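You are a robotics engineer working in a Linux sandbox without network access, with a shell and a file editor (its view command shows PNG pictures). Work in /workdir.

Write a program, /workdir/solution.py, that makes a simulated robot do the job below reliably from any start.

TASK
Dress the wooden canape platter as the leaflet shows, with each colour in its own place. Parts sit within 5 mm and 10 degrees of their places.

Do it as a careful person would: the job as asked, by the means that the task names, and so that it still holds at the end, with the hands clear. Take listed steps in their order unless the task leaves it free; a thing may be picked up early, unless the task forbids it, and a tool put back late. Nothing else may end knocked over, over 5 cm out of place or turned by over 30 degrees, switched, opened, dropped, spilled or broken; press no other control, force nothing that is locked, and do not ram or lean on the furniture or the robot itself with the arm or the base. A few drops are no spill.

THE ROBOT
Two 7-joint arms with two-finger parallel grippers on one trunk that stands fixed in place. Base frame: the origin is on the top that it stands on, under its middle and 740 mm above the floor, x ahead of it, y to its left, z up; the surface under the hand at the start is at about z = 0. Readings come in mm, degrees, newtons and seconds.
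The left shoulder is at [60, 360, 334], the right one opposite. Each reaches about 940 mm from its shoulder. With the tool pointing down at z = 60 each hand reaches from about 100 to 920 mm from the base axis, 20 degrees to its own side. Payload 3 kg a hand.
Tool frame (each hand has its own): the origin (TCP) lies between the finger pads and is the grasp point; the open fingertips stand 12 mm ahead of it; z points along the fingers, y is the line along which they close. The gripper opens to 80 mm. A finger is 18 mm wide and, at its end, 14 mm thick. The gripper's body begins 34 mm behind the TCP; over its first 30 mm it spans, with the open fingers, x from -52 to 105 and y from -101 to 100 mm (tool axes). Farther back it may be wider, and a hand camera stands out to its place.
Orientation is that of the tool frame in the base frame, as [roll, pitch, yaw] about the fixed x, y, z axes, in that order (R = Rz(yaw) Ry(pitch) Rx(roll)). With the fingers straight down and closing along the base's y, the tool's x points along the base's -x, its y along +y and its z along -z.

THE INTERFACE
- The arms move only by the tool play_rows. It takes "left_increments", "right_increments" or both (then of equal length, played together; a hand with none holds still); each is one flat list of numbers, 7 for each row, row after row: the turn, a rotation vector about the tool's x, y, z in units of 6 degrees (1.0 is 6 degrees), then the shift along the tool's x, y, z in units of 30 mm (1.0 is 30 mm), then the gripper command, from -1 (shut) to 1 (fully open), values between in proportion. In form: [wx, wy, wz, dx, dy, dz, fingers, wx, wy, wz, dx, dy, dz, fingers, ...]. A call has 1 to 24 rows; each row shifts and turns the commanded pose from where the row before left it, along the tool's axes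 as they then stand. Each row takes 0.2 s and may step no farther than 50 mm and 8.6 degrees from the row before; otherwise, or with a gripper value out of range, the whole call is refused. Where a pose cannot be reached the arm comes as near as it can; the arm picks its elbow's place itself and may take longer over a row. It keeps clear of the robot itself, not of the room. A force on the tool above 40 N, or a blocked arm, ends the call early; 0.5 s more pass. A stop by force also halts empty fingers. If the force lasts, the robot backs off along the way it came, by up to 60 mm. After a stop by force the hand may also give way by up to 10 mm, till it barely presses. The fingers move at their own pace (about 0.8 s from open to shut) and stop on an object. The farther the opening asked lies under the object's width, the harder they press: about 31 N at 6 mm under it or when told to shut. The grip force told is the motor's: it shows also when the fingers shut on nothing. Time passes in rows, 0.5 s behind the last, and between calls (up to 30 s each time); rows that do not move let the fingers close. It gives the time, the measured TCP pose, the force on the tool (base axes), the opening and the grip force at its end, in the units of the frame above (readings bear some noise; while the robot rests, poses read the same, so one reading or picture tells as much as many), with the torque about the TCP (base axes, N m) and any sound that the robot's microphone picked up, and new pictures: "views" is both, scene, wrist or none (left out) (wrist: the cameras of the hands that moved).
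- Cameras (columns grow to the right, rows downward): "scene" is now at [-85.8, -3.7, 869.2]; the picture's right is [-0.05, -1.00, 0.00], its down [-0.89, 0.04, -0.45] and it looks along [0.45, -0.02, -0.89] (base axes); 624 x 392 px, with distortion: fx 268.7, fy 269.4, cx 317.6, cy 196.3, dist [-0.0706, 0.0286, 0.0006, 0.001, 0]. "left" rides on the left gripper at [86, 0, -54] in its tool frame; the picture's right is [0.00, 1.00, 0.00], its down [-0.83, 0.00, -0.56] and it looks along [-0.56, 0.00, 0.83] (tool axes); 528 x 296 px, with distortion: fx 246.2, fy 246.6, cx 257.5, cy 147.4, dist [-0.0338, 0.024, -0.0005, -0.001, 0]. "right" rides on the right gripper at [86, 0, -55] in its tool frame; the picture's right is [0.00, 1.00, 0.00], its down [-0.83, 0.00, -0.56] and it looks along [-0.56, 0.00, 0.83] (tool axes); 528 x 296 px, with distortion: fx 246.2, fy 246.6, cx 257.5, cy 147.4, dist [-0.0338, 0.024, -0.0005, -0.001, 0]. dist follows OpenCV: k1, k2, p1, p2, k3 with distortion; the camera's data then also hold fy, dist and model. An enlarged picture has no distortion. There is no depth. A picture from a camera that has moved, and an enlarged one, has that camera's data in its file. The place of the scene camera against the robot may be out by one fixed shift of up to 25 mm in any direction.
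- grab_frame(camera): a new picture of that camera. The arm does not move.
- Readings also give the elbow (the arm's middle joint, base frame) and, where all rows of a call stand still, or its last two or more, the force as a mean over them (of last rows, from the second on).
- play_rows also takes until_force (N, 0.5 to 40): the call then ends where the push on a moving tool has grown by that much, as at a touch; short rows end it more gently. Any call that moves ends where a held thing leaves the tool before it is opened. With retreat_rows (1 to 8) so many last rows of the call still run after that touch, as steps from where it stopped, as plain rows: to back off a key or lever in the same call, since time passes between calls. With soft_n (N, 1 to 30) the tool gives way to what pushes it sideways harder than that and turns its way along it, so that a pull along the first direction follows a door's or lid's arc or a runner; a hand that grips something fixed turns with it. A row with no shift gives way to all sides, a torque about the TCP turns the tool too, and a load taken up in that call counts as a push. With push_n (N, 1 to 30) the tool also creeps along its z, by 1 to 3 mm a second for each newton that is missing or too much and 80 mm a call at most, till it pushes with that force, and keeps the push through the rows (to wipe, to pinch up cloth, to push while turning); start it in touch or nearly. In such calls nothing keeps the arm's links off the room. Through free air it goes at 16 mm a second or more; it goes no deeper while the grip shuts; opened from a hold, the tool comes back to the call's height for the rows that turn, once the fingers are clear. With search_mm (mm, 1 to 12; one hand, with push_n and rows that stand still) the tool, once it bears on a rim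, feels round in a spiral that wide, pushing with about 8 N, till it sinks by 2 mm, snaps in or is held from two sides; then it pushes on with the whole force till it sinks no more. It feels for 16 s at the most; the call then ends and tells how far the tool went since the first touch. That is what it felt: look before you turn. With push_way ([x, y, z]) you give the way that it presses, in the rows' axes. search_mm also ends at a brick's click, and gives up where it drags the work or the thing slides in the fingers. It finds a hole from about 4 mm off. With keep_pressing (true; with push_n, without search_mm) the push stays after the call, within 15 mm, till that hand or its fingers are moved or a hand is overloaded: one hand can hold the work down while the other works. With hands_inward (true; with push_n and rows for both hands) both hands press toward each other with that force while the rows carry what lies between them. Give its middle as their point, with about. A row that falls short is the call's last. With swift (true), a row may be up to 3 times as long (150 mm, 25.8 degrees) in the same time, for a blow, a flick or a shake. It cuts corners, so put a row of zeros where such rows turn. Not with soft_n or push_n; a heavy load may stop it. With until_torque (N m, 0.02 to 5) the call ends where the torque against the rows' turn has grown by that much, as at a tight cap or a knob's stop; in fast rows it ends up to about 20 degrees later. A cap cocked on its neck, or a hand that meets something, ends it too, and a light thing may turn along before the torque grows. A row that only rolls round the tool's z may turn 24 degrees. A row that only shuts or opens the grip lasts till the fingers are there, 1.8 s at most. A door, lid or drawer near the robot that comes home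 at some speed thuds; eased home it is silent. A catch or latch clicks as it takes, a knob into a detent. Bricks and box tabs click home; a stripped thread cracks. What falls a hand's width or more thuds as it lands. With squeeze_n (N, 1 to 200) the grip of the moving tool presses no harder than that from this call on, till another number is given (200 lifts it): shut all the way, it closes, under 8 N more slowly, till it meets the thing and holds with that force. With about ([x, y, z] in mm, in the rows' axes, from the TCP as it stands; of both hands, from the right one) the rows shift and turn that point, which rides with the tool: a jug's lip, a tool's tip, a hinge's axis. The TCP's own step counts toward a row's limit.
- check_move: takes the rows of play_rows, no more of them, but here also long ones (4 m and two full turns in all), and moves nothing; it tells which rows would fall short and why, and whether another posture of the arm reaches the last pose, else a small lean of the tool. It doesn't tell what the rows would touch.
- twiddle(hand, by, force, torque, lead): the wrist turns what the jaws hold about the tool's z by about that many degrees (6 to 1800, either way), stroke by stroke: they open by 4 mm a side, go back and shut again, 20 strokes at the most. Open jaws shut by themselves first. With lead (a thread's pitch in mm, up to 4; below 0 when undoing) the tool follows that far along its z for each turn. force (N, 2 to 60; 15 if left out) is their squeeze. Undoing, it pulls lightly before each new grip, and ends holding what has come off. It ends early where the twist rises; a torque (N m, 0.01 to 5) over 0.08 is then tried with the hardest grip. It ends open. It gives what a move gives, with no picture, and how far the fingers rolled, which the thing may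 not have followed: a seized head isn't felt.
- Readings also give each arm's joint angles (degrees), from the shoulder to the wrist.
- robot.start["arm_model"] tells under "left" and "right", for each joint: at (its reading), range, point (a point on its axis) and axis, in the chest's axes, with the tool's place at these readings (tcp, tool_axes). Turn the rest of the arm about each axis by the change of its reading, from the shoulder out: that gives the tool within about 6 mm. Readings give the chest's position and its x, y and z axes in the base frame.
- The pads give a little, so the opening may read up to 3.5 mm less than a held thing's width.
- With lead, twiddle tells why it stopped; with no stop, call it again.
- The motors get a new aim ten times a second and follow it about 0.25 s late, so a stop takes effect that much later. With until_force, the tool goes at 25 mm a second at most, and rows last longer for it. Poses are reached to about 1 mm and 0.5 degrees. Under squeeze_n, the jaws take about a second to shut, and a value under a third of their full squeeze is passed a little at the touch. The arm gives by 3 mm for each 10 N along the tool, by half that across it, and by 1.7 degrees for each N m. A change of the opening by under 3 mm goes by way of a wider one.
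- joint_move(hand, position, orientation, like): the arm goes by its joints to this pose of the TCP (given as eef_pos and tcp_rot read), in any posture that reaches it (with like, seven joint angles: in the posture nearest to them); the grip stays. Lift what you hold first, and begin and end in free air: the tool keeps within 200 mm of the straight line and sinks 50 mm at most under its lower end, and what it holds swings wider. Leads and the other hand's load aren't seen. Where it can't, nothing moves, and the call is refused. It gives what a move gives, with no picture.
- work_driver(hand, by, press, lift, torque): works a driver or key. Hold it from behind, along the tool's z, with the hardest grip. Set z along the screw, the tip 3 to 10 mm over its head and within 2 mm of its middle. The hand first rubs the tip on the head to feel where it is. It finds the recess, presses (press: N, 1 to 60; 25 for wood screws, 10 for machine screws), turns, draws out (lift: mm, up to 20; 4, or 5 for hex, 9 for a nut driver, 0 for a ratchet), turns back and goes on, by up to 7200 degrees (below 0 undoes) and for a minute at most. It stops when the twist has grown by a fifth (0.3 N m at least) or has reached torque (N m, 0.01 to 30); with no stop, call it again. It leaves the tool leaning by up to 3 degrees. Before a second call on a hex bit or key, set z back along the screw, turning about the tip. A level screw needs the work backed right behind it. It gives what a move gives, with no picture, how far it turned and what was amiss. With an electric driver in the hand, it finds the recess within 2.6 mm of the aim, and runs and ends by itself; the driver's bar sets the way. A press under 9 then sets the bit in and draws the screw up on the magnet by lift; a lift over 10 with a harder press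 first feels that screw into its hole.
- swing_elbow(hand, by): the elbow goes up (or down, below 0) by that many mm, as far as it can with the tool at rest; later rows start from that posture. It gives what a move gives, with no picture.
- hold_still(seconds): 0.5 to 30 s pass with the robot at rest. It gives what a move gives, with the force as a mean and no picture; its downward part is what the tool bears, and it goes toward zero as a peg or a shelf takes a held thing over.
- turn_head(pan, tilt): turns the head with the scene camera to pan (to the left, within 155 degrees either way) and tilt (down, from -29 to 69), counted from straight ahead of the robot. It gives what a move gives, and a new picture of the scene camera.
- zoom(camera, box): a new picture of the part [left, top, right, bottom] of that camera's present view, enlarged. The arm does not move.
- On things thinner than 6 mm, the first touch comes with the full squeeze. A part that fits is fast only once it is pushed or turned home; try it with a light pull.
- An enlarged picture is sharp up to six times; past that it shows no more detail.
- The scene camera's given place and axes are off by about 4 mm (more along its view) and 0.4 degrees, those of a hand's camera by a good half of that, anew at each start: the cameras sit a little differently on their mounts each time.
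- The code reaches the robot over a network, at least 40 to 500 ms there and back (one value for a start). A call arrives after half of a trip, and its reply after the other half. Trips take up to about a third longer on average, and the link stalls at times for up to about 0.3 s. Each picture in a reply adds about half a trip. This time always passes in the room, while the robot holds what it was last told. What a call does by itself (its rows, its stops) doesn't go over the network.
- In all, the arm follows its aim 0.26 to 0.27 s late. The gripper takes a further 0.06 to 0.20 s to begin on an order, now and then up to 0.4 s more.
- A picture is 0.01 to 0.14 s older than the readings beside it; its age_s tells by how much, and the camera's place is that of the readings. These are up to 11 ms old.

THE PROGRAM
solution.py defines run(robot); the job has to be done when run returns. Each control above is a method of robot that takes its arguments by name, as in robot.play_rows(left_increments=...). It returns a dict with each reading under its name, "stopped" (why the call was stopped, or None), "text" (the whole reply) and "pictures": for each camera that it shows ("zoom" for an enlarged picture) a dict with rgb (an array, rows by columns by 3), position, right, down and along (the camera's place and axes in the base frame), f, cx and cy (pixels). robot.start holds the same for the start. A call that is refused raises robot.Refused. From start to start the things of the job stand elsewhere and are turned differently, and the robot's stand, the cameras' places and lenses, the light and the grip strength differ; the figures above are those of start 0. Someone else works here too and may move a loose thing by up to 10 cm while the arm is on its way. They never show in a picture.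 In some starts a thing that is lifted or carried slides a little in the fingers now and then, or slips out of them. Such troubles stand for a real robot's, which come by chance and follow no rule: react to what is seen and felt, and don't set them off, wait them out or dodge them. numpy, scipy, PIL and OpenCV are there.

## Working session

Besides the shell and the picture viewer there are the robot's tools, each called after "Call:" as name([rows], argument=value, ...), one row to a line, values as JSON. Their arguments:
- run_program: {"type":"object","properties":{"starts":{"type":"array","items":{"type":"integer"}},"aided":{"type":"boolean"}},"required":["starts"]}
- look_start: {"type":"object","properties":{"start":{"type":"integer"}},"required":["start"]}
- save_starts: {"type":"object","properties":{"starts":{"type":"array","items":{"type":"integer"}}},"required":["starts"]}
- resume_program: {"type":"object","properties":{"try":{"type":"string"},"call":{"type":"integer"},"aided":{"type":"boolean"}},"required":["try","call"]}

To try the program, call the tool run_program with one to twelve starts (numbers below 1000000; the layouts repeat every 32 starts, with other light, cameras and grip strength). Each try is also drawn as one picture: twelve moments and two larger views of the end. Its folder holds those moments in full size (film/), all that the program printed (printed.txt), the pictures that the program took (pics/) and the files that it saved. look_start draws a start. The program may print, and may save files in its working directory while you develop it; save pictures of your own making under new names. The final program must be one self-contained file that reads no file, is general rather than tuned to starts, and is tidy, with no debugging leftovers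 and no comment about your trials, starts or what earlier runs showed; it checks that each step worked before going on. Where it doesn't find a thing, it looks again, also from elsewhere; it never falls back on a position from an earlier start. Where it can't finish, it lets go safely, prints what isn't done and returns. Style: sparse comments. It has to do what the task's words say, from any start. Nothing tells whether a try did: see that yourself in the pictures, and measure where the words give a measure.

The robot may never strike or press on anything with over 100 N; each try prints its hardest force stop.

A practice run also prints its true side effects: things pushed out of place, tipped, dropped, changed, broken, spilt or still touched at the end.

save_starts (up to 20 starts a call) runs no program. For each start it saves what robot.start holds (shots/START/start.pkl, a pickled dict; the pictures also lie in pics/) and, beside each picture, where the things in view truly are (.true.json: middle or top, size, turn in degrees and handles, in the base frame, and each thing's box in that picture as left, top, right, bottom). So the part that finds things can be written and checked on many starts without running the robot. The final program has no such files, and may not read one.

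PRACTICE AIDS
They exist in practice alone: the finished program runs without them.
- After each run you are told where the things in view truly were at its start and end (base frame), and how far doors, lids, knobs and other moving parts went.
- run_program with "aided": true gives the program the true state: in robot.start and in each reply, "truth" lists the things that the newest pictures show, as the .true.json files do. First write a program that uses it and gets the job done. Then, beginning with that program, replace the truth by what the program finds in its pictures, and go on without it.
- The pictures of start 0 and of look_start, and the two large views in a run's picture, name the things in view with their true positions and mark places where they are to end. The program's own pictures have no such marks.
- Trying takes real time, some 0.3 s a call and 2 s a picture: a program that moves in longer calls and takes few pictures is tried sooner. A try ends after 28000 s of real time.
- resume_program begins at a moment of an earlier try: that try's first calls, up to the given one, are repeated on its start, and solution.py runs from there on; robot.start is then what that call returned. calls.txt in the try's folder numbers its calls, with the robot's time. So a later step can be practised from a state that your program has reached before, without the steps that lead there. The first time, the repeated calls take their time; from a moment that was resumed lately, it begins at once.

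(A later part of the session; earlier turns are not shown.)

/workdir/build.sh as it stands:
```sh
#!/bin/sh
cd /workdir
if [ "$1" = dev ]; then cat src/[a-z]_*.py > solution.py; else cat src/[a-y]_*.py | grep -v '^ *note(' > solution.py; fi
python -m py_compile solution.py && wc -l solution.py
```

```bash
cd /workdir && cp -r src tmp/src_048 && ./build.sh && cat solution.py | sed -n 1,700p
```

```text
1903 solution.py
"""Dress the canape platter as its leaflet shows. Units: mm, degrees, newtons; base frame."""
from contextlib import suppress
from copy import copy
from dataclasses import dataclass, field, replace

import cv2
import numpy as np
from scipy import ndimage
from scipy.sparse.csgraph import dijkstra
from scipy.spatial.transform import Rotation

UP = np.array([0.0, 0.0, 1.0])
DOWN = np.diag([-1.0, 1.0, -1.0])
FAR = 1e4


def turn(axis, degrees):
    return Rotation.from_euler(axis, degrees, degrees=True).as_matrix()


def length(v):
    return np.sqrt((v * v).sum(-1))


def unit(v):
    return v / np.maximum(length(v), 1e-9)[..., None]


def heading(degrees):
    return np.array([np.cos(np.radians(degrees)), np.sin(np.radians(degrees)), 0.0])


def angle(a, b):
    return np.degrees(np.arccos(np.clip(a @ b, -1, 1)))


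def swing(a, b):
    """The shortest turn that takes the direction a to b."""
    axis = np.cross(a, b if abs(a @ b) < 1 - 1e-10 else [0.6, 0.8, 0])
    return Rotation.from_rotvec(unit(axis) * angle(a, b), degrees=True).as_matrix()


def ring(count):
    angles = np.arange(count) * 2 * np.pi / count
    return np.stack([np.cos(angles), np.sin(angles), 0 * angles], 1)


def lattice(*axes):
    return np.stack(np.meshgrid(*axes, indexing="ij"), -1).reshape(-1, len(axes)).astype(float)


def balls(xs, ys, zs, radius):
    centres = lattice(xs, ys, zs)
    return np.c_[centres, np.full(len(centres), radius)]


def carried(points, p, R):
    """Where points of the tool lie at each of its poses."""
    return np.einsum("nij,kj->nki", R, points) + p[:, None]


def ramp(value, low, high):
    return np.clip((value - low) / (high - low), 0, 1)


def outside(excess):
    """Signed distance to a box, from the excess over each of its pairs of faces."""
    return length(np.maximum(excess, 0)) + np.minimum(excess.max(-1), 0)


# ---------------------------------------------------------------- the things

SHAPE = {"tart": "tart", "beetroot": "cup", "cucumber": "cup", "mozzarella": "ball", "tomato": "ball",
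         "salmon": "cone", "avocado": "cone"}

# Rows of (height, radius) from foot to top.
PROFILE = {
    "tart": np.array([(0, 19.1), (14.5, 24.6)]),
    "cup": np.array([(0, 14.4), (21, 14.4)]),
    "ball": np.array([(10.5 - 11.3 * np.cos(a), 11.3 * np.sin(a)) for a in np.linspace(0.42, 3.0, 8)]),
    "cone": np.array([(0, 2.6), (67, 15.6), (80, 12), (90, 1)]),
}

# The platter's own frame: x along it, y toward its ridge.
COLUMNS = (-108, -36, 36, 108)
RECESS, HOLE, DECK, RIDGE = -30, 44, 20, 48

# The leaflet's steps in their order: the row, the height of the parts' feet and of the rim
# that they sit in, and what goes in each column.
STEPS = [(RECESS, 15, 20, ("tart", "tart", "tart", "tart")),
         (RECESS, 19, 30, ("beetroot", "cucumber", "beetroot", "cucumber")),
         (RECESS, 36, 40, ("mozzarella", "tomato", "mozzarella", "tomato")),
         (HOLE, 22, 49, ("salmon", "avocado", "avocado", "salmon"))]


def on_platter(platter, local):
    return np.asarray(local, float) @ turn("z", platter[2]).T + [platter[0], platter[1], 0]


@dataclass(eq=False)
class Part:
    kind: str
    foot: np.ndarray
    axis: np.ndarray = field(default_factory=UP.copy)
    hidden_under: float = -FAR
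    score: float = 0.0
    seen_from: float = FAR

    @property
    def shape(self):
        return SHAPE[self.kind]

    @property
    def profile(self):
        return PROFILE[self.shape]

    @property
    def middle(self):
        return self.foot + self.axis * self.profile[-1, 0] / 2

    @property
    def width(self):
        return 2 * self.profile[:, 1].max()

    @property
    def lying(self):
        return self.axis[2] < 0.8

    @property
    def rolls(self):
        return self.shape == "ball" or abs(self.axis[2]) < 0.8

    @property
    def bottom(self):
        heights, radii = self.profile.T
        return (self.foot[2] + heights * self.axis[2] - radii * length(self.axis[:2])).min()

    def moved(self, R, shift):
        return Part(self.kind, R @ self.foot + shift, R @ self.axis)

    def reversed(self):
        return replace(self, foot=2 * self.middle - self.foot, axis=-self.axis)

    def distance(self, points):
        heights, radii = self.profile.T
        along = (points - self.foot) @ self.axis
        across = length(points - self.foot - along[..., None] * self.axis)
        ends = np.maximum(heights[0] - along, along - heights[-1])
        return outside(np.stack([across - np.interp(along, heights, radii), ends], -1))

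    def balls(self):
        """The part's bulk as rows of (x, y, z, radius)."""
        if self.shape == "tart":
            local = np.c_[17 * ring(8) + [0, 0, 8], np.full(8, 8)]
        elif self.shape == "cone":
            local = np.array([(0, 0, h, 2.6 + 0.19 * h) for h in (3, 11, 21, 34, 50, 70)])
        else:
            local = np.array([(0, 0, 11, self.width / 2)])
        return np.c_[local[:, :3] @ swing(UP, self.axis).T + self.foot, local[:, 3]]


@dataclass(eq=False)
class Slot:
    kind: str
    local: tuple
    rim: float
    filled: bool = False


class Block:
    """The space between pairs of faces; the columns of axes are their normals."""

    def __init__(self, low, high, origin=(0, 0, 0), axes=np.eye(3)):
        self.low, self.high, self.origin, self.axes = np.array(low), np.array(high), np.array(origin), axes

    def distance(self, points):
        local = (points - self.origin) @ self.axes
        return outside(np.maximum(self.low - local, local - self.high))


class Column:
    def __init__(self, x, y, radius, top):
        self.at, self.radius, self.top = np.array([x, y]), radius, top

    def distance(self, points):
        return outside(np.stack([length(points[..., :2] - self.at) - self.radius, points[..., 2] - self.top], -1))


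LEAFLET_HALF, LEAFLET_SLOPE = 211, np.array([np.sin(np.radians(25)), 0, np.cos(np.radians(25))])


def leaflet_block(leaflet):
    """A leaflet with its supports; leaflet is (x, y, yaw) of the middle of its foot."""
    faces = np.stack([np.cross([0, 1, 0], LEAFLET_SLOPE), [0, 1, 0], UP], 1)
    return Block([0, -LEAFLET_HALF, -FAR], [FAR, LEAFLET_HALF, 270], [*leaflet[:2], 0], turn("z", leaflet[2]) @ faces)


def platter_blocks(platter):
    place = [*platter[:2], 0], turn("z", platter[2])
    return [Block([-150, -70, -FAR], [150, 70, DECK], *place), Block([-140, 26, -FAR], [140, 62, RIDGE], *place)]

# ---------------------------------------------------------------- the arm's shape and reach

# The gripper without its fingers, as balls (x, y, z, radius) in the tool frame.
PALM = np.vstack([
    balls([-10, 10], np.linspace(-91, 91, 13), [-45], 11),
    balls([0], np.linspace(-80, 80, 7), [-62, -95], 27),
    balls([-20, 20], [-40, 0, 40], [-60], 13),
    balls([-43], [-10, 10], [-53, -75], 11),
    balls([91], [-5, 5], [-58], 14), balls([83], [0], [-65], 17), balls([55], [0], [-78], 12),
    balls([0], [-75, 75], [-128], 27),
    balls([0], [0], [-130, -165], 46),
])


def fingers(opening):
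    one = np.vstack([balls([-5.5, 0, 5.5], [3.5, 11], [8.5, 2, -4], 3.6),
                     balls([-5.5, 5.5], [16], [-13], 5), balls([-6, 6], [21.5], [-21, -29], 5.5),
                     balls([-6, 6], [12], [-29], 5.5)])
    one[:, 1] += opening / 2
    return np.vstack([one, one * [1, -1, 1, 1]])


class Arm:
    """Kinematics of one arm for many postures at once; joint angles in degrees."""

    def __init__(self, start, name):
        model, chest = start["arm_model"][name], np.array(start["chest position"])
        self.name, self.at = name, np.array(model["at"])
        self.low, self.high = np.array(model["range"]).T
        self.points, self.axes = np.array(model["point"]) + chest, unit(np.array(model["axis"]))
        self.tcp, self.tool = np.array(model["tcp"]) + chest, np.array(model["tool_axes"]).T
        self.cross = np.array([np.cross(np.eye(3), a) for a in self.axes])
        shoulder, _, upper, elbow, wrist, _, flange = self.points
        a, self.side = self.axes, np.sign(shoulder[1])
        fore, plate = a[4] * np.sign((wrist - elbow) @ a[4]), -self.side * a[5]
        links = [(1, shoulder + s * a[1], 62) for s in (-68, 0, 68)]
        links += [(2, shoulder + s * (upper - shoulder), 64) for s in (0.3, 0.55, 0.8)]
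        links += [(3, elbow + s * a[3], 60) for s in (-55, 0, 55)]
        links += [(4, wrist - s * fore, 60) for s in (350, 300, 240, 180)]
        links += [(4, wrist - s * fore + t * plate, 50) for s, t in ((120, 65), (60, 80), (0, 80))]
        links += [(5, wrist, 56), (5, flange - 100 * self.tool[:, 2], 50), (5, flange - 145 * self.tool[:, 2], 48)]
        self.link = np.array([k for k, _, _ in links])
        self.centres = np.array([c for _, c, _ in links])
        self.radii = np.array([r for _, _, r in links], float)

    def chain(self, q):
        """Rotation and shift of every link, from where it lay at the model's reading."""
        angle = np.radians(np.atleast_2d(q) - self.at)[:, :, None, None]
        own = np.eye(3) + np.sin(angle) * self.cross + (1 - np.cos(angle)) * (self.cross @ self.cross)
        R, t = np.empty_like(own), np.empty(own.shape[:3])
        last_R, last_t = np.eye(3), np.zeros(3)
        for k, point in enumerate(self.points):
            R[:, k] = last_R @ own[:, k]
            t[:, k] = last_t + last_R @ point - R[:, k] @ point
            last_R, last_t = R[:, k], t[:, k]
        return R, t

    def pose(self, q):
        R, t = self.chain(q)
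        return R[:, 6] @ self.tcp + t[:, 6], R[:, 6] @ self.tool

    def body(self, q):
        R, t = self.chain(q)
        return np.einsum("nkij,kj->nki", R[:, self.link], self.centres) + t[:, self.link]

    def own_room(self, body, hand, radii):
        """How far the hand's balls and the wrist stay from the links above them."""
        def gap(centres, sizes, count):
            apart = length(centres[:, :, None] - body[:, None, :count]) - sizes[:, None] - self.radii[:count]
            return apart.min((1, 2))
        return np.minimum(gap(hand, radii, 13), gap(body[:, 13:], self.radii[13:], 6))

    def solve(self, p, R, q, rounds=30, ease=0.0):
        """Postures near q for the tool poses (p, R), and which of them reach theirs."""
        q = np.array(q, float)
        for i in range(rounds + 1):
            links, shifts = self.chain(q)
            tcp = links[:, 6] @ self.tcp + shifts[:, 6]
            miss = Rotation.from_matrix(R @ (links[:, 6] @ self.tool).transpose(0, 2, 1)).as_rotvec()
            error = np.c_[(p - tcp) / 300, miss]
            if i == rounds:
                return q, np.abs(error).max(1) < 0.003
            axes = np.einsum("nkij,kj->nki", links, self.axes)
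            points = np.einsum("nkij,kj->nki", links, self.points) + shifts
            J = np.concatenate([np.cross(axes, tcp[:, None] - points) / 300, axes], 2).transpose(0, 2, 1)
            push = np.exp((self.low - q) / 15) - np.exp((q - self.high) / 15)
            push = push * (ease if i < rounds - 5 else 0.0)
            wanted = (error - np.einsum("nij,nj->ni", J, push))[:, :, None]
            step = push + np.einsum("nij,ni->nj", J, np.linalg.solve(J @ J.transpose(0, 2, 1) + 1e-3 * np.eye(6), wanted)[:, :, 0])
            step *= np.minimum(1, 0.5 / np.maximum(np.abs(step).max(1, keepdims=True), 1e-9))
            q = np.clip(q + np.degrees(step), self.low, self.high)


# ---------------------------------------------------------------- pictures

def tints(rgb):
    """Red less green, green less blue, and brightness; shade changes the first two little."""
    r, g, b = np.moveaxis(rgb.astype(np.float32), -1, 0)
    return np.stack([r - g, g - b, (r + g + b) / 3], -1)


def table_tint(rgb, guess=None):
    """The table's colour in this picture: the commonest one near the guess."""
    colours = cv2.blur(tints(rgb), (3, 3))[::2, ::2].reshape(-1, 3)
    a, b, light = colours.T
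    if guess is None:
        usable = (light > 65) & (light < 190)
        guess = np.median(colours[usable & (a > 5) & (b > 0.8 * a) & (a + b > np.percentile((a + b)[usable], 55))], 0)
    for radius in (14, 12, 10):
        near = (light > 55) & (light < 190) & (np.hypot(a - guess[0], b - guess[1]) < radius)
        if near.mean() > 0.03:
            guess = np.median(colours[near], 0)
    return guess


# Colours as they differ from the table's: hue, its tolerance, and the least and greatest strength.
COLOUR = {"tart": (60, 28, 16, FAR), "avocado": (124, 16, 28, FAR), "cucumber": (160, 22, 20, FAR),
          "salmon": (-4, 17, 27, 66), "tomato": (-10, 16, 62, FAR), "beetroot": (-56, 34, 38, FAR),
          "mozzarella": (218, 24, 10, 28), "table": (0, FAR, 0, 10)}


def likeness(kind, colour):
    """How well each colour fits a kind of thing, from 0 to 1."""
    hue, tolerance, least, most = COLOUR[kind]
    a, b, light = np.moveaxis(colour, -1, 0)
    strength, off = np.hypot(a, b), np.abs((np.degrees(np.arctan2(b, a)) - hue + 180) % 360 - 180)
    like = ramp(off, tolerance + 4, tolerance - 4) * ramp(strength, 1.12 * most, 0.88 * most)
    like *= ramp(strength, 0.8 * least - 1, 1.2 * least)
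    return like * ramp(light, 35, 55) if kind in ("table", "mozzarella", "salmon") else like


def outshines(light, other):
    return ramp(light / (other + 1.0), 1.25, 1.45)


def read(image, pixels):
    """Values between pixel centres; zero outside the picture."""
    flat = pixels.reshape(-1, 2).astype(np.float32)
    rows = np.resize(flat, (len(flat) // 1024 + 1, 1024, 2))
    values = cv2.remap(image, rows, None, cv2.INTER_LINEAR).reshape(-1, *image.shape[2:])
    return values[:len(flat)].reshape(pixels.shape[:-1] + image.shape[2:])


class View:
    """A hand camera's picture. tool and mount are (position, axes): of the tool, and of the camera on it."""

    def __init__(self, picture, tool, opening, mount, tint):
        self.focal = np.array([picture["f"], picture.get("fy", picture["f"])])
        self.middle = np.array([picture["cx"], picture["cy"]])
        self.lens = picture.get("dist", np.zeros(5))
        self.tool, self.opening = tool, opening
        self.position, self.axes = tool[0] + tool[1] @ mount[0], tool[1] @ mount[1]
        self.tint = table_tint(picture["rgb"], tint)
        self.raw = cv2.GaussianBlur(tints(picture["rgb"]), (0, 0), 0.6)
        self.colour, light = self.raw.copy(), self.raw[..., 2:]
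        self.colour[..., :2] -= self.tint[:2] * (1 - np.exp(-light / 25))
        self.colour[..., :2] *= 120 / (np.minimum(light, 110) + 30)
        self.open = np.ones(self.colour.shape[:2], np.float32)
        for finger in np.split(fingers(opening), 2):
            pad = finger[:, 2] > -6
            for piece in (finger[pad], finger[~pad | (np.abs(finger[:, 1]) > opening / 2 + 8)]):
                self.hide(np.c_[piece[:, :3] @ tool[1].T + tool[0], piece[:, 3]])
        self.unmasked = self.open.copy()

    def project(self, points):
        local = (points - self.position) @ self.axes
        depth = np.maximum(local[..., 2], 1e-3)
< truncated lines 370-435 >
...likeness(kind, colour), kind == "mozzarella"
        if SHAPE[kind] == "cone":
            like = np.maximum(like, likeness("tart", colour))
        inner, outer = np.maximum(np.roll(like, 3, 1), np.roll(like, 5, 1)), np.roll(like, -4, 1)
        wood, light = likeness("table", colour), colour[..., 2]
        if kind == "tart":  # the glare of a tray fades pastry to the table's colour
            inner = np.maximum(inner, 0.6 * np.roll(wood, 4, 1) * (1 - np.roll(wood, -4, 1)))
        if pale:
            inner = np.maximum(inner, np.roll(wood, 4, 1) * outshines(np.roll(light, 4, 1), np.roll(light, -4, 1)))
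        strength = length(slope * [1, 1, 1 if pale else 0.2]) * inner * (1 - (0.8 if pale else 0.9) * outer)
        if pale:  # against steel, the edge is where the yellow falls off
            strength -= 4 * inner * outer * ndimage.gaussian_filter1d(colour[..., 1], 1.2, axis=1, order=1)
    strength *= read(view.open, lines) > 0.99
    peak = (strength * (1 - 0.4 * (steps / (span + 2)) ** 2))[:, 6:-6].argmax(1) + 6
    before, best, after = (strength[np.arange(len(peak)), peak + k] for k in (-1, 0, 1))
    shift = np.clip(0.5 * (before - after) / np.minimum(before + after - 2 * best, -1e-6), -1, 1)
    return pixels + (steps[peak] + 0.5 * shift)[:, None] * normals, normals, best


def fit_outline(views, outline, start, slack, spans):
    """Fit a model to edges. Gives its numbers and, for each view, the share of its outline that was met.

    outline(numbers, view) lists pieces (points, tangents, inward points, kind), with zero tangents
    where the outline is not to be seen. slack is how far each number is expected to stray from start;
    spans are the widths of the search, in pixels.
    """
    start, slack = np.array(start, float), np.array(slack, float)
    x, each = np.zeros(len(start)), np.eye(len(start))

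    def pieces(x):
        return [(k, *piece) for k, view in enumerate(views) for piece in outline(start + x * slack, view)]

    def misses(model):
        return ((np.concatenate([views[k].project(points) for k, points, *_ in model]) - pixels) * normals).sum(1)

    for span in spans:
        model = pieces(x)
        found = [(*find_edges(views[k], points, tangents, inward, span, kind), tangents.any(1),
                  views[k].sees(points), np.full(len(points), k)) for k, points, tangents, inward, kind in model]
        pixels, normals, strength, facing, seen, owner = (np.concatenate(column) for column in zip(*found))
        good = facing & seen & (strength > 2.5)
        miss = misses(model)
        slopes = np.stack([misses(pieces(x + 0.01 * way)) - miss for way in each], 1) / 0.01
        for soft in np.geomspace(span, 0.3 + 0.12 * span, 6):
            weighted = slopes.T * good / (1 + (miss / soft) ** 2)
            step = -np.linalg.solve(weighted @ slopes + each, weighted @ miss + x)
            x, miss = x + step, miss + slopes @ step
    met, in_sight, whole = (np.bincount(owner, mask) for mask in (good & (np.abs(miss) < 0.65 * span), facing & seen, facing))
    return start + x * slack, met / np.maximum(in_sight, 0.3 * whole + 1)


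# ---------------------------------------------------------------- finding the room and the platter

def pad_outline(shift, view):
    """The seams between the black pads and the white fingers, as seen by a camera that is out by shift."""
    seams = [np.linspace((8.75, s * (view.opening / 2 + 9.4), -3.5), (8.75, s * (view.opening / 2 + 9.4), 7.5), 10)
             for s in (-1, 1)]
    seams += [np.linspace((-6, s * (view.opening / 2 + 7.7), -6), (6, s * (view.opening / 2 + 7.7), -6), 10)
              for s in (-1, 1)]
    points, tangents = np.vstack(seams), np.repeat([(0, 0, 1), (1, 0, 0)], 20, 0)
    p, R = view.tool
    return [((points - shift) @ R.T + p, tangents @ R.T, (points * [1, 0.98, 1] - shift) @ R.T + p, "dark")]


def camera_axes(picture):
    return np.stack([picture[k] for k in ("right", "down", "along")], 1)


def camera_mount(picture, tool, opening):
    """The camera's place on the tool: as stated, then corrected by where it sees the fingers."""
    position, axes = (picture["position"] - tool[0]) @ tool[1], tool[1].T @ camera_axes(picture)
    view = View(picture, tool, opening, (position, axes), None)
    view.open[:] = 1
    fits = [fit_outline([view], pad_outline, guess, [5, 5, 5], [10, 6, 3, 2]) for guess in lattice(*[[-5, 0, 5]] * 3)]
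    shift, (share,) = max(fits, key=lambda fit: fit[1][0] - length(fit[0]) / 150)
    return position + shift * (share > 0.7), axes


class Grid:
    """Cells of the table top."""

    def __init__(self, low, high, step):
        self.low, self.step = np.array(low[:2], float), step
        xs, ys = (np.arange(low[k], high[k], step) for k in (0, 1))
        self.points = lattice(xs, ys, [0]).reshape(len(xs), len(ys), 3)

    def look_up(self, values, points):
        return read(values, ((points[..., :2] - self.low) / self.step)[..., ::-1])

    def distance(self, mask):
        """For each cell, its signed distance from the marked ones."""
        cells = ndimage.distance_transform_edt(~mask) - ndimage.distance_transform_edt(mask) + mask - 0.5
        return (cells * self.step).astype(np.float32)

    def mean(self, values, offsets):
        """For each cell, the mean of the values at these offsets from it."""
        cells = (offsets[:, :2] / self.step).round().astype(int)
        reach = np.abs(cells).max()
        kernel = np.zeros((2 * reach + 1,) * 2, np.float32)
        np.add.at(kernel, tuple(cells.T + reach), 1 / len(cells))
        return cv2.filter2D(values.astype(np.float32), -1, kernel, borderType=cv2.BORDER_CONSTANT)


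def find_walls(views):
    """x of the wall behind the table and y of the wall to its right."""
    grid = Grid((100, -1500), (1100, 1000), 4)
    wood = np.max([v.at(v.like("table") * v.open, grid.points) for v in views], 0) > 0.5
    labels = ndimage.label(ndimage.binary_opening(wood, iterations=2))[0]
    wood = (np.bincount(labels.ravel())[labels] > 1500) & (labels > 0)
    return grid.points[wood.sum(1) > 20][-1, 0, 0], grid.points[:, wood.sum(0) > 30][0, 0, 1]


def leaflet_outline(leaflet, view):
    across = np.linspace(-195, 195, 16)[:, None] * [0, 1, 0]
    rising = np.linspace(10, 130, 8)[:, None] * LEAFLET_SLOPE
    points = np.vstack([across, rising + [0, LEAFLET_HALF, 0], rising - [0, LEAFLET_HALF, 0]])
    outward = np.repeat([(-1, 0, 0), (0, 1, 0), (0, -1, 0)], [16, 8, 8], 0)
    tangents = np.repeat([(0, 1, 0), LEAFLET_SLOPE], 16, 0)
    R, origin = turn("z", leaflet[2]), [leaflet[0], leaflet[1], 0]
    points, outward = points @ R.T + origin, outward @ R.T
    faces_away = ((view.position - points) * outward).sum(1) < 0
    faces_away[:16] = True
    return [(points, tangents @ R.T * faces_away[:, None], points + outward, "dark")]


def easel_outline(leaflet, view):
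    """The leaflet's outline, and the ends of the sheet that it stands on."""
    R, origin = turn("z", leaflet[2]), [leaflet[0], leaflet[1], 0]
    local = lattice(np.linspace(15, 175, 20), [-LEAFLET_HALF, LEAFLET_HALF], [0.5])
    points, outward = local @ R.T + origin, np.sign(local * [0, 1, 0]) @ R.T
    in_sight = ((view.position - points) * outward).sum(1) > 5
    return leaflet_outline(leaflet, view) + [(points, R[:, 0] * in_sight[:, None], points + outward, "table")]


def find_leaflets(views, back, right):
    """The two leaflets that stand before the back wall, from right to left."""
    places = lattice(back - np.arange(160, 270, 6), right + np.arange(300, 1700, 6), [0])
    layers = [(v, v.like("table") * v.open, v.like("paper") * v.open) for v in views]
    yaws, scores = np.arange(-9, 10, 3), []
    for yaw in yaws:
        (points, _, out, _), = leaflet_outline((0, 0, yaw), views[0])
        inner, outer = (places[:, None] + points + k * (out - points) for k in (-5, 7))
        scores.append(np.max([v.at(paper, inner) * v.at(wood, outer) for v, wood, paper in layers], 0).mean(1))
    scores, leaflets = np.array(scores), []
    for _ in range(2):
        j, k = np.unravel_index(scores.argmax(), scores.shape)
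        leaflets.append(fit_outline(views, leaflet_outline, [*places[k, :2], yaws[j]], [10, 10, 3], [4, 2, 2])[0])
        scores[:, np.abs(places[:, 1] - places[k, 1]) < 2.2 * LEAFLET_HALF] = 0
    return sorted(leaflets, key=lambda leaflet: leaflet[1])


def platter_outline(platter, view, holes=COLUMNS):
    """The ridge's holes and those upper edges that stand out against the table."""
    R = turn("z", platter[2])
    eye = (view.position - [platter[0], platter[1], 0]) @ R
    points = [[x, HOLE, RIDGE] + 8.3 * ring(10) for x in holes]
    outward, shown = [ring(10)] * len(holes), [np.ones(10)] * len(holes)
    ridge_hides_back = (eye[1] - 62) * (RIDGE - DECK) < -8 * (eye[2] - RIDGE)
    edges = [((-135, -70, DECK), (135, -70, DECK), 16, (0, -1, 0), True),
             ((-135, 70, DECK), (135, 70, DECK), 12, (0, 1, 0), not ridge_hides_back),
             ((-125, 62, RIDGE), (125, 62, RIDGE), 12, (0, 1, 0), ridge_hides_back)]
    edges += [((150 * s, -55, DECK), (150 * s, 10, DECK), 8, (s, 0, 0), True) for s in (-1, 1)]
    for first, last, count, normal, free in edges:
        points.append(np.linspace(first, last, count))
        outward.append(np.tile(normal, (count, 1)))
        shown.append(np.full(count, free and (eye - first) @ normal < 10))
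    points, outward = on_platter(platter, np.vstack(points)), np.vstack(outward) @ R.T
    return [(points, np.cross(UP, outward) * np.concatenate(shown)[:, None], points - outward, "dark")]


def askew_outline(numbers, view):
    """The outline of the platter numbers[:3], as seen by a camera that is turned about the TCP by numbers[3:]."""
    p, R = view.tool
    T = R @ turn("xyz", numbers[3:]) @ R.T
    (points, tangents, inward, kind), = platter_outline(numbers[:3], view)
    return [((points - p) @ T + p, tangents, (inward - p) @ T + p, kind)]


def contrast(views, outline, yaw, places):
    """For each place, how well an outline that is dark inside shows there."""
    total = 0
    for view in views:
        (points, tangents, inward, _), = outline((*places.mean(0)[:2], yaw), view)
        points, inward = points[tangents.any(1)] - places.mean(0), (inward - points)[tangents.any(1)]
        light = np.where(view.open > 0, view.colour[..., 2] + 10, np.float32(-FAR))
        inner, outer = (view.at(light, places[:, None] + points + k * inward) for k in (5, -5))
        total = total + (ramp(outer / np.maximum(inner, 1), 1.05, 1.5) * (inner > 5)).sum(1)
    return total


def platter_shows(view, platter):
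    """Whether the picture has the platter's edges where they are expected."""
    (points, tangents, inward, _), = platter_outline(platter, view)
    inner, outer = (points + k * (inward - points) for k in (4, -4))
    seen = tangents.any(1) & view.sees(inner) & view.sees(outer)
    light = view.raw[..., 2] + 10
    return seen.sum() > 5 and ramp(view.at(light, outer[seen]) / view.at(light, inner[seen]), 1.05, 1.35).mean() > 0.55


def find_platter(views, low, high):
    """The platter's (x, y, yaw) within these bounds, and how well it fits."""
    grid = Grid(np.subtract(low, 180), np.add(high, 180), 4)
    dark, seen = np.sum([[v.at(layer, grid.points + 25 * UP) for layer in (v.like("dark") * v.open, v.open)] for v in views], 0)
    cells = lattice(np.arange(-168, 169, 4), np.arange(-88, 89, 4), [0])
    depth = Block([-150, -70, -FAR], [150, 70, FAR]).distance(cells)
    allowed = ((grid.points[..., :2] >= low) & (grid.points[..., :2] <= high)).all(-1)
    blobs = []
    for yaw in range(0, 180, 4):
        inside, around = (grid.mean(dark / np.maximum(seen, 1), cells[mask] @ turn("z", yaw).T)
                          for mask in (depth < -2, depth > 6))
        score = (inside - 0.5 * around) * allowed
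        blobs.append((score.max(), *grid.points.reshape(-1, 3)[score.argmax(), :2], yaw))
    _, x, y, rough = max(blobs)
    places = lattice(np.arange(-60, 61, 4), np.arange(-28, 29, 4), [0]) @ turn("z", rough).T + [x, y, 0]
    yaws = rough + lattice([-180, 0], np.arange(-10, 11, 2)).sum(1)
    scores = np.array([contrast(views, platter_outline, yaw, places) for yaw in yaws])
    j, k = np.unravel_index(scores.argmax(), scores.shape)
    platter, shares = fit_outline(views, platter_outline, [*places[k, :2], yaws[j]], [10, 10, 3], [5, 3, 2])
    return platter, shares.max()


# ---------------------------------------------------------------- finding the parts

SHARP = 620  # parts are told apart up to this far from a camera


def part_outline(part, view):
    heights, radii = part.profile.T
    frame = swing(UP, part.axis)
    eye = (view.position - part.foot) @ frame
    slopes = np.diff(radii) / np.diff(heights)
    # A face shows where the cosine of its bearing from the eye exceeds its limit; first and last are the ends.
    limits = np.r_[FAR * np.sign(eye[2] - heights[0]),
                   (radii[:-1] + slopes * (eye[2] - heights[:-1])) / max(length(eye[:2]), 1e-3),
                   FAR * np.sign(heights[-1] - eye[2])]
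    toward, points, tangents = unit(eye * [1, 1, 0]), [], []
    for j, (height, radius) in enumerate(part.profile):
        out = ring(int(6 + radius))
        points.append(out * radius + height * UP)
        tangents.append(np.cross(UP, out) * ((out @ toward > limits[j]) != (out @ toward > limits[j + 1]))[:, None])
    for j, (slope, limit) in enumerate(zip(slopes, limits[1:])):
        count = int(1 + (heights[j + 1] - heights[j]) / 5)
        rise = (heights[j + 1] - heights[j]) * (np.arange(count)[:, None] + 0.5) / count
        cosine = np.clip(limit, -1, 1)
        for side in (-1, 1):
            out = toward * cosine + side * np.sqrt(1 - cosine ** 2) * np.cross(UP, toward)
            points.append(out * (radii[j] + slope * rise) + (heights[j] + rise) * UP)
            tangents.append(np.tile((UP + slope * out) * (abs(limit) < 1), (count, 1)))
    points = np.vstack(points) @ frame.T + part.foot
    return [(points, np.vstack(tangents) @ frame.T * (points[:, 2:] > part.hidden_under), part.middle, part.kind)]


def fit_part(views, guess, slack, spans, axes=None):
    """The part's place from its outline; slack is for shifts along the axes and swings about their y and across it."""
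    if axes is None:
        axes = turn("z", np.degrees(np.arctan2(guess.axis[1], guess.axis[0])))
    side = unit(axes[:, 1] - (axes[:, 1] @ guess.axis) * guess.axis)
    swings = np.stack([np.cross(guess.axis, side), side])

    def part(x):
        axis = unit(guess.axis + np.radians(x[3:]) @ swings)
        return replace(guess, foot=guess.middle + axes @ x[:3] - axis * guess.profile[-1, 0] / 2, axis=axis)

    x, shares = fit_outline(views, lambda x, view: part_outline(part(x), view), np.zeros(5), slack, spans)
    score = shares.min() ** (3 if guess.shape == "ball" else 1)
    return replace(part(x), score=score, seen_from=length(views[-1].position - guess.middle))
```

```bash
cd /workdir && python tmp/t51.py 048 2>&1 | tail -40; cat runs/048_start738/printed.txt | head -30
```

```text
tart 48 mean [ 0.07 -0.05 -0.15 -0.02  0.13  0.01  0.84] sd [0.72 0.52 0.55 0.62 0.49 0.33 0.39] max off 1.8
cup 48 mean [0.33 0.   0.04 0.07 0.11 0.11 0.97] sd [0.68 0.58 0.61 0.54 0.77 0.44 0.5 ] max off 2.2
ball 48 mean [ 0.18  0.08 -0.06  0.01 -0.24 -0.01  0.92] sd [0.65 0.68 0.51 0.55 0.85 0.69 0.58] max off 3.4
   738 63 mozz r 14 T 1.4 -0.4 -0.3 -0.6 -3.1 0.4 3.4
cone 48 mean [ 0.33  0.12  0.09  0.11  0.47 -0.1   0.96] sd [0.52 0.87 0.61 0.46 0.87 0.66 0.51] max off 3.2
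   744 74 avoc r 80 F -0.2 3.5 -0.0 0.7 3.0 -1.9 3.2
the tart was not caught
the avocado slipped out of the fingers
the salmon does not go into its place
The platter is dressed.
```

```bash
cd /workdir && sed -n 700,1130p solution.py
```

```text
def fit_resting(view, guess):
    span = max(3.0, 1500 / length(guess.middle - view.position))
    return fit_part([view], guess, [8, 8, 2] + ([4, 8] if guess.lying else [0.5, 0.5]), [span, 2, 2])


def same_part(view, old, new):
    """Whether two sightings are of one part; a cone of which only the filling shows may be fitted anywhere on that ray."""
    rays = [unit(part.foot + 80 * part.axis - view.position) for part in (old, new)]
    return new.kind == old.kind and (old.distance(new.middle) < 10 or (old.shape == "cone" and angle(*rays) < 3))


def roughness(view):
    """A function that tells, for points over the table, how much of an edge the picture has there."""
    edges = np.hypot(*np.gradient(cv2.GaussianBlur(np.log(view.raw[..., 2] + 20), (0, 0), 1)))
    rough = 6 * ramp(cv2.dilate(edges, np.ones((3, 3))), 0.02, 0.1) * view.open
    return lambda points: view.at(rough, points * [1, 1, 0] + 8 * UP)


def disc(inner, outer):
    cells = lattice(np.arange(-outer, outer + 1), np.arange(-outer, outer + 1), [0])
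    return cells[(length(cells) >= inner) & (length(cells) <= outer)]


def peaks(grid, score, least, apart):
    top = (score > least) & (score == ndimage.maximum_filter(score, int(2 * apart / grid.step) + 1))
    return grid.points[top][np.argsort(-score[top])][:6]


def cone_guesses(view, kind, filling):
    """Cones, lying or standing, that could have their filling on the ray through this point."""
    def on_ray(z):
        return filling + (view.position - filling) * (z - filling[2]) / (view.position[2] - filling[2])

    wafer, axes = view.like("tart"), np.cos(np.radians(10)) * ring(72) + np.sin(np.radians(10)) * UP
    stem = on_ray(18) - axes[:, None] * np.arange(18, 70, 4)[:, None]
    cover = view.at(cv2.blur(wafer, (3, 3)), stem).mean(1)
    best = ndimage.gaussian_filter1d(cover, 1.5, mode="wrap").argmax()
    lying = [Part(kind, on_ray(18) - 80 * axes[best], axes[best])] if cover[best] > 0.4 else []
    return lying + [Part(kind, on_ray(top - 10) - 80 * UP) for top in (94, 112)]


def lying_guesses(cup):
    """How a cup may lie on its side where it seems to stand."""
    centre = cup.foot + cup.width / 2 * UP
    return [Part(cup.kind, centre - axis * cup.profile[-1, 0] / 2, axis) for axis in ring(12)[:6]]


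def open_above(view, cup):
    """Whether an enlarged picture of a standing cup shows the inner edge of its rim."""
    top = fit_part([view], cup, [3, 3, 0.3, 0.1, 0.1], [20, 8, 5]).middle + cup.profile[-1, 0] / 2 * UP
    light = view.at(np.log(view.raw[..., 2] + 10), top + np.arange(10.5, 13.1, 0.25)[:, None, None] * ring(48))
    return np.median(np.abs(light[2:] - light[:-2]).max(0)) > 0.045


def find_parts(view, grid, floor, tumbled, kinds=SHAPE):
    """The parts that a picture shows on the grid.

    floor tells the height of what they stand on; cups of the kinds in tumbled may lie on their side.
    """
    found, pixels = [], view.project(grid.points + 14 * UP)
    unknown = 1 - read(view.open, pixels)
    for kind in kinds:
        shape = SHAPE[kind]
        radius = {"tart": 24, "cup": 14, "ball": 11, "cone": 11}[shape]
        pale, score = kind == "mozzarella", 0
        for colour in [kind] + ["mozzarella on steel", "mozzarella in shade"] * pale:
            like = read(view.like(colour) * view.open, pixels)
            around = grid.mean(like + pale * unknown, disc(radius + 5, radius + 11))
            score = np.maximum(score, grid.mean(like, disc(0, int(0.85 * radius))) - around)
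        for point in peaks(grid, score, 0.55 if pale else 0.25, radius):
            point = point + 14 * UP
            if shape == "cone":
                guesses = cone_guesses(view, kind, point)
            else:
                ground = floor(point)
                point = point + (view.position - point) * (ground - 2) / (view.position[2] - 14)
                guesses = [Part(kind, np.r_[point[:2], ground])]
            others = lying_guesses(guesses[0]) if shape == "cup" and kind in tumbled else []
            fits = [fit_resting(view, guess) for guess in guesses + others]
            found.append(max(fits, key=lambda part: part.score - 0.1 * (part.lying and shape != "cone")))
    kept = []
    for part in sorted(found, key=lambda part: -part.score):
        if part.score > 0.45 and all(other.distance(part.middle) > 5 for other in kept):
            kept.append(part)
    return kept


# ---------------------------------------------------------------- what stands in the way

TRAY_FLOOR, TRAY, CLUTTER = 4, 12, 42  # the heights of a tray's floor and rim, and of whatever else stands about
STAND = [Block([-105, y - 105, -FAR], [45, y + 105, 140]) for y in (-360, 360)]
STAND += [Column(60, y, radius, top) for y in (-360, 360) for radius, top in ((99, 150), (75, 334))]
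STAND += [Column(-25, 0, 78, 40), Block([-95, -32, -FAR], [62, 32, 120]), Block([-120, -45, -FAR], [0, 45, FAR])]
STAND_HULLS = [balls([-100, 60], [y - 95, y + 95], [0, 60], 0) for y in (-360, 360)]
STAND_HULLS += [np.r_[balls([60], [y], [0], 76), balls([60], [y], [160, 260, 334], 66)] for y in (-360, 360)]
STAND_HULLS += [balls([-60], [0], np.arange(0, 900, 60), 36), balls([-60, 35], [0], [100], 30)]


class World:
    def __init__(self, back, right, leaflets, platter):
        self.back, self.right, self.leaflets, self.platter = back, right, leaflets, platter
        self.loose, self.blocked, self.tumbled = [], [], set()
        self.steps = [[Slot(kind, (x, y, z), rim) for x, kind in zip(COLUMNS, kinds)] for y, z, rim, kinds in STEPS]
        self.slots = sum(self.steps, [])
        self.grid = Grid((back - 900, right), (back, right + 1300), 4)
        self.wood = self.from_tray = self.from_clutter = np.zeros(self.grid.points.shape[:2], np.float32)
        self.doubt = np.full(self.wood.shape, FAR)

    def place(self, slot):
        return Part(slot.kind, on_platter(self.platter, slot.local), hidden_under=slot.rim)

    def stacks(self):
        """For each place on the platter, its uppermost filled slot and the slot that comes next; None where there is none."""
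        for place in dict.fromkeys(slot.local[:2] for slot in self.slots):
            stack = [None] + [slot for slot in self.slots if slot.local[:2] == place] + [None]
            count = sum(slot.filled for slot in stack[1:-1])
            yield stack[count], stack[count + 1]

    @property
    def placed(self):
        return [self.place(slot) for slot in self.slots if slot.filled]

    def lacking(self):
        """The kinds of which fewer parts are known than are still needed."""
        needed = [slot.kind for slot in self.slots if not slot.filled]
        return {kind for kind in needed if needed.count(kind) > sum(part.kind == kind for part in self.loose)}

    def screens(self):
        return STAND + [leaflet_block(leaflet) for leaflet in self.leaflets]

    def hulls(self):
        """The tall things that block the view, each as a few balls."""
        corners = [np.array([0, side * LEAFLET_HALF, 0]) + edge * step for side in (-1, 1)
                   for edge in (296 * LEAFLET_SLOPE, np.array([193, 0, 0])) for step in np.linspace(0, 1, 5)]
        return STAND_HULLS + [np.c_[on_platter(leaflet, corners), np.zeros(len(corners))] for leaflet in self.leaflets]

    def ground(self, point):
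        """The height of the platter, tray or table at a point."""
        if platter_blocks(self.platter)[0].distance(point * [1, 1, 0]) < -5:
            return DECK
        return TRAY_FLOOR if self.grid.look_up(self.from_tray, point) < 0 else 0

    def floor(self, point):
        """The height at which a part's foot would stand there."""
        for top, upcoming in self.stacks():
            if top and upcoming and length((self.place(top).foot - point)[:2]) < 18:
                return upcoming.local[2]
        return min(self.ground(point) + 0.5, DECK - 2)

    def fit_platter(self, views):
        """The platter's place near the one last known, and how well it fits; a cone stands in for the hole that it fills."""
        cones = [slot for slot in self.steps[-1] if slot.filled]
        holes = [slot.local[0] for slot in self.steps[-1] if not slot.filled]

        def outline(platter, view):
            parts = [replace(self.place(slot), foot=on_platter(platter, slot.local)) for slot in cones]
            return platter_outline(platter, view, holes) + [part_outline(part, view)[0] for part in parts]

        views = [view.without(self.loose + [part for part in self.placed if part.shape != "cone"]) for view in views]
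        platter, shares = fit_outline(views, outline, self.platter, [5, 5, 2], [6, 3, 2])
        return platter, shares.min()

    def take_stock(self, view):
        """Bring the loose parts up to date with what this picture shows."""
        grid = Grid(np.maximum(view.position[:2] - 520, self.grid.low),
                    np.minimum(view.position[:2] + 520, self.grid.points[-1, -1, :2]), 2.5)
        whole, view = view, view.without(self.placed)
        found = [part for part in find_parts(view, grid, self.floor, self.tumbled) if part.seen_from < SHARP
                 and all(piece.distance(part.middle) > -part.width / 2 for piece in STAND)
                 and all(leaflet_block(leaflet).distance(part.middle) > 0 for leaflet in self.leaflets)]
        for old in [part for part in self.loose if part.shape == "cup" and part.lying]:  # its outline hides which end is open
            found = [new.reversed() if new.kind == old.kind and new.lying and new.axis @ old.axis < 0 else new for new in found]
        for old in list(self.loose):
            near = length(old.middle - view.position) < max(1.2 * old.seen_from, 380)
            twins = [new for new in found if same_part(view, old, new)]
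            in_sight = view.sees(old.balls()[:, None, :3] + (6 if twins else 20) * ring(6)).all()
            if near and (in_sight or any(new.score > 0.7 for new in twins)):
                self.loose.remove(old)
            else:
                found = [new for new in found if new not in twins]
        self.loose += found
        if self.placed and (lost := self.lacking() - {"tart"}):
            for part in find_parts(whole, grid, self.floor, self.tumbled, lost):
                known = [other for other in self.loose + self.placed if other.kind == part.kind]
                if part.score > 0.6 and part.seen_from < 400 and all(other.distance(part.middle) > 12 for other in known):
                    self.loose.append(part)
        self.note_table(view)

    def note_table(self, view):
        """Map the bare table; each cell keeps what the steepest and nearest recent picture showed."""
        view, cells = view.without(self.loose + self.placed), self.grid.points
        doubt = 0.02 * length(cells - view.position) + 30 * length((cells - view.position)[..., :2]) / view.position[2]
        better = view.sees(cells) & (doubt < self.doubt)
        self.wood = np.where(better, view.at(np.maximum(view.like("table"), view.like("shaded table")), cells), self.wood)
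        under = np.zeros_like(better)
        for part in self.loose:
            near = length(cells - part.middle) < 90
            under[near] |= part.distance(cells[near] + part.middle[2] * UP) < 6
        self.doubt = np.where(under, FAR, np.where(better, doubt, self.doubt + 0.3))
        covered = (self.wood < 0.5) & ~under & (platter_blocks(self.platter)[0].distance(cells) > 8)
        known, trays = self.doubt < FAR, np.zeros_like(covered)
        for yaw in range(0, 90, 5):
            square = lattice(*[np.arange(-64, 65, 2)] * 2, [0]) @ turn("z", yaw)
            bare, taken = (self.grid.mean(known & mask, square) for mask in (~covered, covered))
            trays |= self.grid.mean((bare < 0.012) & (taken > 0.35) & (self.grid.mean(known | under, square) > 0.7), square) > 1e-4
        trays &= covered | under | ~known
        clutter = ndimage.binary_opening(covered & ~trays, np.ones((3, 3)))
        self.from_tray, self.from_clutter = self.grid.distance(trays), self.grid.distance(clutter)

    def from_rim(self, points):
        """The distance in plan from the rim of a tray; below zero inside."""
        return self.grid.look_up(self.from_tray, points) + 5

    def from_low(self, points, plan, height):
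        return outside(np.stack([self.grid.look_up(plan, points), points[..., 2] - height], -1))

    def room(self, centres, radii, among=None, floor=True):
        """How far each ball is from the nearest thing; those marked among may go down into trays and clutter."""
        x, y, z = np.moveaxis(centres, -1, 0)
        nearest = np.minimum(np.minimum(z if floor else FAR, self.back - x), y - self.right)
        other_job = Block([self.back - 600, self.leaflets[1][1] - 140, -FAR], [FAR, FAR, 150])
        for thing in self.screens() + [other_job]:
            nearest = np.minimum(nearest, thing.distance(centres))
        down = z - radii < 150
        if down.any():
            points = centres[down]
            gaps = np.minimum(self.from_low(points, self.from_tray, TRAY), self.from_low(points, self.from_clutter, CLUTTER))
            if among is not None:
                gaps[np.broadcast_to(among, down.shape)[down]] = FAR
            for thing in platter_blocks(self.platter):
                gaps = np.minimum(gaps, thing.distance(points))
            sizes = np.broadcast_to(radii, down.shape)[down]
            for part in self.loose + self.placed:
                near = length(points - part.middle) - sizes < 80
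                if near.any():
                    gaps[near] = np.minimum(gaps[near], part.distance(points[near]))
            nearest[down] = np.minimum(nearest[down], gaps)
        return nearest - radii

    def openness(self, spots):
        """For spots on the table, the free space around them, and their worth as a place to pick from."""
        clear, tall = (np.minimum(self.room(spots * [1, 1, 0] + z * UP, 0, floor=False), most) for z, most in ((12, 90), (130, 170)))
        return clear, clear + 0.4 * tall


# ---------------------------------------------------------------- planning one arm's moves

class Planner:
    """Postures and ways for one arm, while the other stands still in the posture idle."""

    def __init__(self, world, arm, other, idle):
        self.world, self.arm, self.random = world, arm, np.random.default_rng()
        (p,), (R,) = other.pose(idle)
        self.idle = np.r_[other.body(idle)[0], [p + R @ [20, 0, -70]]], np.r_[other.radii, 130]

    def hand_room(self, p, R, opening, held=None, among=False):
        """The hand's least clearance at each pose; among lets the fingers down into trays and clutter."""
        local = np.vstack([PALM + [0, 0, 0, 1.5], fingers(opening)] + ([held.balls()] if held else []))
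        among = (np.arange(len(local)) >= len(PALM)) & among
        return self.world.room(carried(local[:, :3], p, R), local[:, 3], among).min(1)

    def arm_room(self, q):
        """The links' least clearance, and the hand's from the robot, less a margin."""
        body, (p, R) = self.arm.body(q), self.arm.pose(q)
        coarse = np.vstack([PALM[26:], balls([0], [-45, 45], [-8], 22)])
        hand = carried(coarse[:, :3], p, R)
        centres, radii = np.concatenate([body, hand], 1), np.r_[self.arm.radii, coarse[:, 3]]
        apart = length(centres[:, :, None] - self.idle[0]) - radii[:, None] - self.idle[1]
        rooms = [self.world.room(body[:, 4:], self.arm.radii[4:]).min(1), apart.min((1, 2)) - 20,
                 self.arm.own_room(body, hand, coarse[:, 3])]
        return np.min(rooms, 0) - 10

    def strain(self, q):
        """How awkward each posture is; infinite at a joint's limit."""
        spare = np.minimum(q - self.arm.low - [35, 45, 20, 12, 0, 25, 0], self.arm.high - [35, 0, 20, 0, 0, 0, 0] - q)
        twist = ((q[:, [0, 2, 4]] / [130, 100, 100]) ** 2).sum(1)
        return np.where(spare.min(1) > 4, 2 * np.exp(-spare / 10).sum(1) + twist, np.inf)

    def postures(self, p, R, near, tries=3, rise=0):
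        """The best posture for each tool pose and its cost; it must be able to rise from there."""
        count, arm = len(p), self.arm
        seeds = self.random.normal([0, 15, 0, 120, 0, 55, 0], [50, 35, 60, 15, 60, 25, 0], (tries, count, 7))
        seeds[0] = [0, 15, 0, 120, 0, 55, 0]
        bearing = np.degrees(np.arctan2(p[:, 1] - arm.points[0, 1], p[:, 0] - arm.points[0, 0]))
        seeds[..., 0] += np.sign(arm.axes[0, 2]) * bearing - seeds[..., 2] * 0.6
        seeds, p, R = seeds.reshape(-1, 7), np.tile(p, (tries, 1)), np.tile(R, (tries, 1, 1))
        left = arm.pose(seeds)[1].transpose(0, 2, 1) @ R
        roll = np.degrees(np.arctan2(left[:, 1, 0] - left[:, 0, 1], left[:, 0, 0] + left[:, 1, 1]))
        middle = (arm.low[6] + arm.high[6]) / 2
        seeds[:, 6] = (np.sign(arm.axes[6] @ arm.tool[:, 2]) * roll - middle + 180) % 360 - 180 + middle
        q, reached = arm.solve(p, R, np.clip(seeds, arm.low + 5, arm.high - 5), rounds=22, ease=0.25)
        cost = np.where(reached, self.strain(q) + length(q - near) / 150, np.inf)
        for lift in {0, rise}:
            good = np.isfinite(cost)
            if good.any():
                there, reached = arm.solve(p[good] + lift * UP, R[good], q[good], rounds=4)
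                room = self.arm_room(there)
                usable = reached & (room > 0) & np.isfinite(self.strain(there)) & (np.abs(there - q[good]).max(1) < 30)
                cost[good] += np.where(usable, np.exp(-room / 15), np.inf)
        best = cost.reshape(tries, count).argmin(0) * count + np.arange(count)
        return q[best], cost[best]

    def way(self, start, goal, opening, held):
        """Postures that lead from start to goal in straight joint moves, or None."""
        def room(q):
            return np.minimum(self.arm_room(q) + 8, self.hand_room(*self.arm.pose(q), opening, held))

        def free(q):
            needed = np.minimum(at_ends[0] - 2 + length(q - start) / 3, at_ends[1] - 2 + length(q - goal) / 3)
            return room(q) >= np.minimum(needed, 25)

        def passable(a, b):
            return free(np.linspace(a, b, int(length(b - a) / 2.5) + 2)).all()

        ends = np.array([start, goal])
        at_ends = room(ends)
        if passable(start, goal):
            return [goal]
        both = np.vstack([ends, ends, ends, ends, ends.mean(0), ends.mean(0)])
        p, R = self.arm.pose(both)
        raised = self.arm.solve(p + np.array([40, 40, 100, 100, 200, 200, 350, 350, 80, 200])[:, None] * UP, R, both, 10)[0]
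        for spread in (15, 35, 60):
            blend = self.random.random((80, 1))
            extra = raised[2] * blend + raised[3] * (1 - blend) + self.random.normal(0, spread, (80, 7))
            nodes = np.clip(np.vstack([raised, PARKED, extra]), self.arm.low + 4, self.arm.high - 4)
            nodes = np.vstack([ends, nodes[free(nodes) & np.isfinite(self.strain(nodes))]])
            spans, known = length(nodes[:, None] - nodes) + 20, set()
            for _ in range(120):
                total, before = dijkstra(spans, indices=0, return_predecessors=True)
                if np.isinf(total[1]):
                    break
                chain = [1]
                while chain[-1]:
                    chain.append(before[chain[-1]])
                for a, b in zip(chain, chain[1:]):
                    if (a, b) not in known and not passable(nodes[a], nodes[b]):
                        spans[a, b] = spans[b, a] = 0
                        break
                    known.add((a, b))
                else:
                    return list(nodes[chain[-2::-1]])
        return None

    def looks(self, target, distance, mount, near, tries, wanted=None, right=np.zeros(3)):
        """Postures, best first, in which the camera has the target in sight.

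        It is better to have more of wanted in view, and the picture's right side toward right.
        """
        frames, costs = [], []
        for lean in (0, 15, 30, 45):
            for bearing in self.random.uniform(0, 60) + np.arange(0, 360, 60 if lean else 360):
                for roll in range(0, 360, 30):
                    frames.append(Rotation.from_rotvec(heading(bearing) * lean, degrees=True).as_matrix() @ turn("z", roll) @ DOWN)
                    costs.append((lean / 22) ** 2)
        frames = np.array(frames)
        costs = costs - 15 * frames[:, :, 0] @ right
        eyes = target - frames @ unit(np.array([0, -0.12, 1])) * distance
        R = frames @ mount[1].T
        p = eyes - R @ mount[0]
        rays = target + (eyes - target)[:, None] * np.linspace(0.04, 0.9, 20)[:, None]
        hidden = np.any([screen.distance(rays).min(1) < min(screen.distance(target), 5) for screen in self.world.screens()], 0)
        keep = np.flatnonzero(~hidden & (self.hand_room(p, R, 80) > 20))
        if not len(keep):
            return []
        q, cost = self.postures(p[keep], R[keep], near, tries)
        shade = length(rays[keep, :, None] - self.arm.body(q)[:, None]) - self.arm.radii
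        idle = length(rays[keep, :, None] - self.idle[0]) - self.idle[1]
        cost += costs[keep] + np.where(np.minimum(shade.min((1, 2)), idle.min((1, 2))) > 10, 0, np.inf)
        if wanted is not None:
            x, y, z = np.einsum("nki,nij->jnk", wanted - eyes[keep, None], frames[keep])
            covered = ((np.abs(x) < z) & (y > -0.57 * z) & (y < 0.3 * z) & (x * x + y * y + z * z < SHARP ** 2)).sum(1)
            cost -= 8 * covered / max(covered.max(), 1)
        return [(cost[k], q[k]) for k in np.argsort(cost)[:4] if np.isfinite(cost[k])]


# ---------------------------------------------------------------- planning a pick and a set-down

HOVER = 65
PAD = 3  # the middle of the pads lies this far ahead of the TCP
TURNS = turn("z", np.arange(0, 360, 10)[:, None])
DETOUR = 14  # the cost of putting a part aside and taking it up anew
FUTILE = 40  # the cost of a pose like one that has failed
STROKE = 33  # a fingertip goes this far to roll a part half as far


@dataclass(order=True)
class Hold:
    """How the fingers take a part: the tool's tilt from its axis, and where the middle of the pads lies."""
    cost: float
    tilt: float
    height: float
    shift: float = 0
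    skew: float = 0
    lift: float = 0

    def width(self, part):
        """How wide the part is where the pads meet it."""
        if part.shape == "cone" and self.height < 56:
            return 2 * np.interp(self.height + 9, *part.profile.T)
        return part.width


@dataclass
class Stop:
    """A pose down among the things, and the posture that hovers over it."""
    cost: float
    p: np.ndarray
    R: np.ndarray
    hover: np.ndarray
    opening: float = 0
    width: float = 0
    span: float = 0
    direct: bool = True
    stroke: np.ndarray = None


def standing_hold(part, tilt, shift, lift=0):
    """A hold on a tart, cup or ball with the pads no lower than its place on the platter lets them be."""
    cosine, sine, _ = heading(tilt)
    under = min((9 - shift * sine) / cosine, (9 + shift * cosine * np.sign(sine)) / max(abs(sine), 0.1))
    lowest = {"tart": 7, "cup": 14, "ball": 6.5}[part.shape]
    return Hold((tilt / 22) ** 2 + 0.6 * abs(shift) + lift, tilt, lowest + under, shift, lift=lift)


def cone_hold(tilt, height, skew):
    """A hold on a lying cone; at a tilt of 80 the tool is upright."""
    return Hold(abs(abs(tilt) - 55) / 30 + (tilt > 0) + abs(height - 56) / 7 + abs(skew) / 4,
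                tilt, height, 3 * np.sign(tilt) * (abs(tilt) > 70), skew)
```

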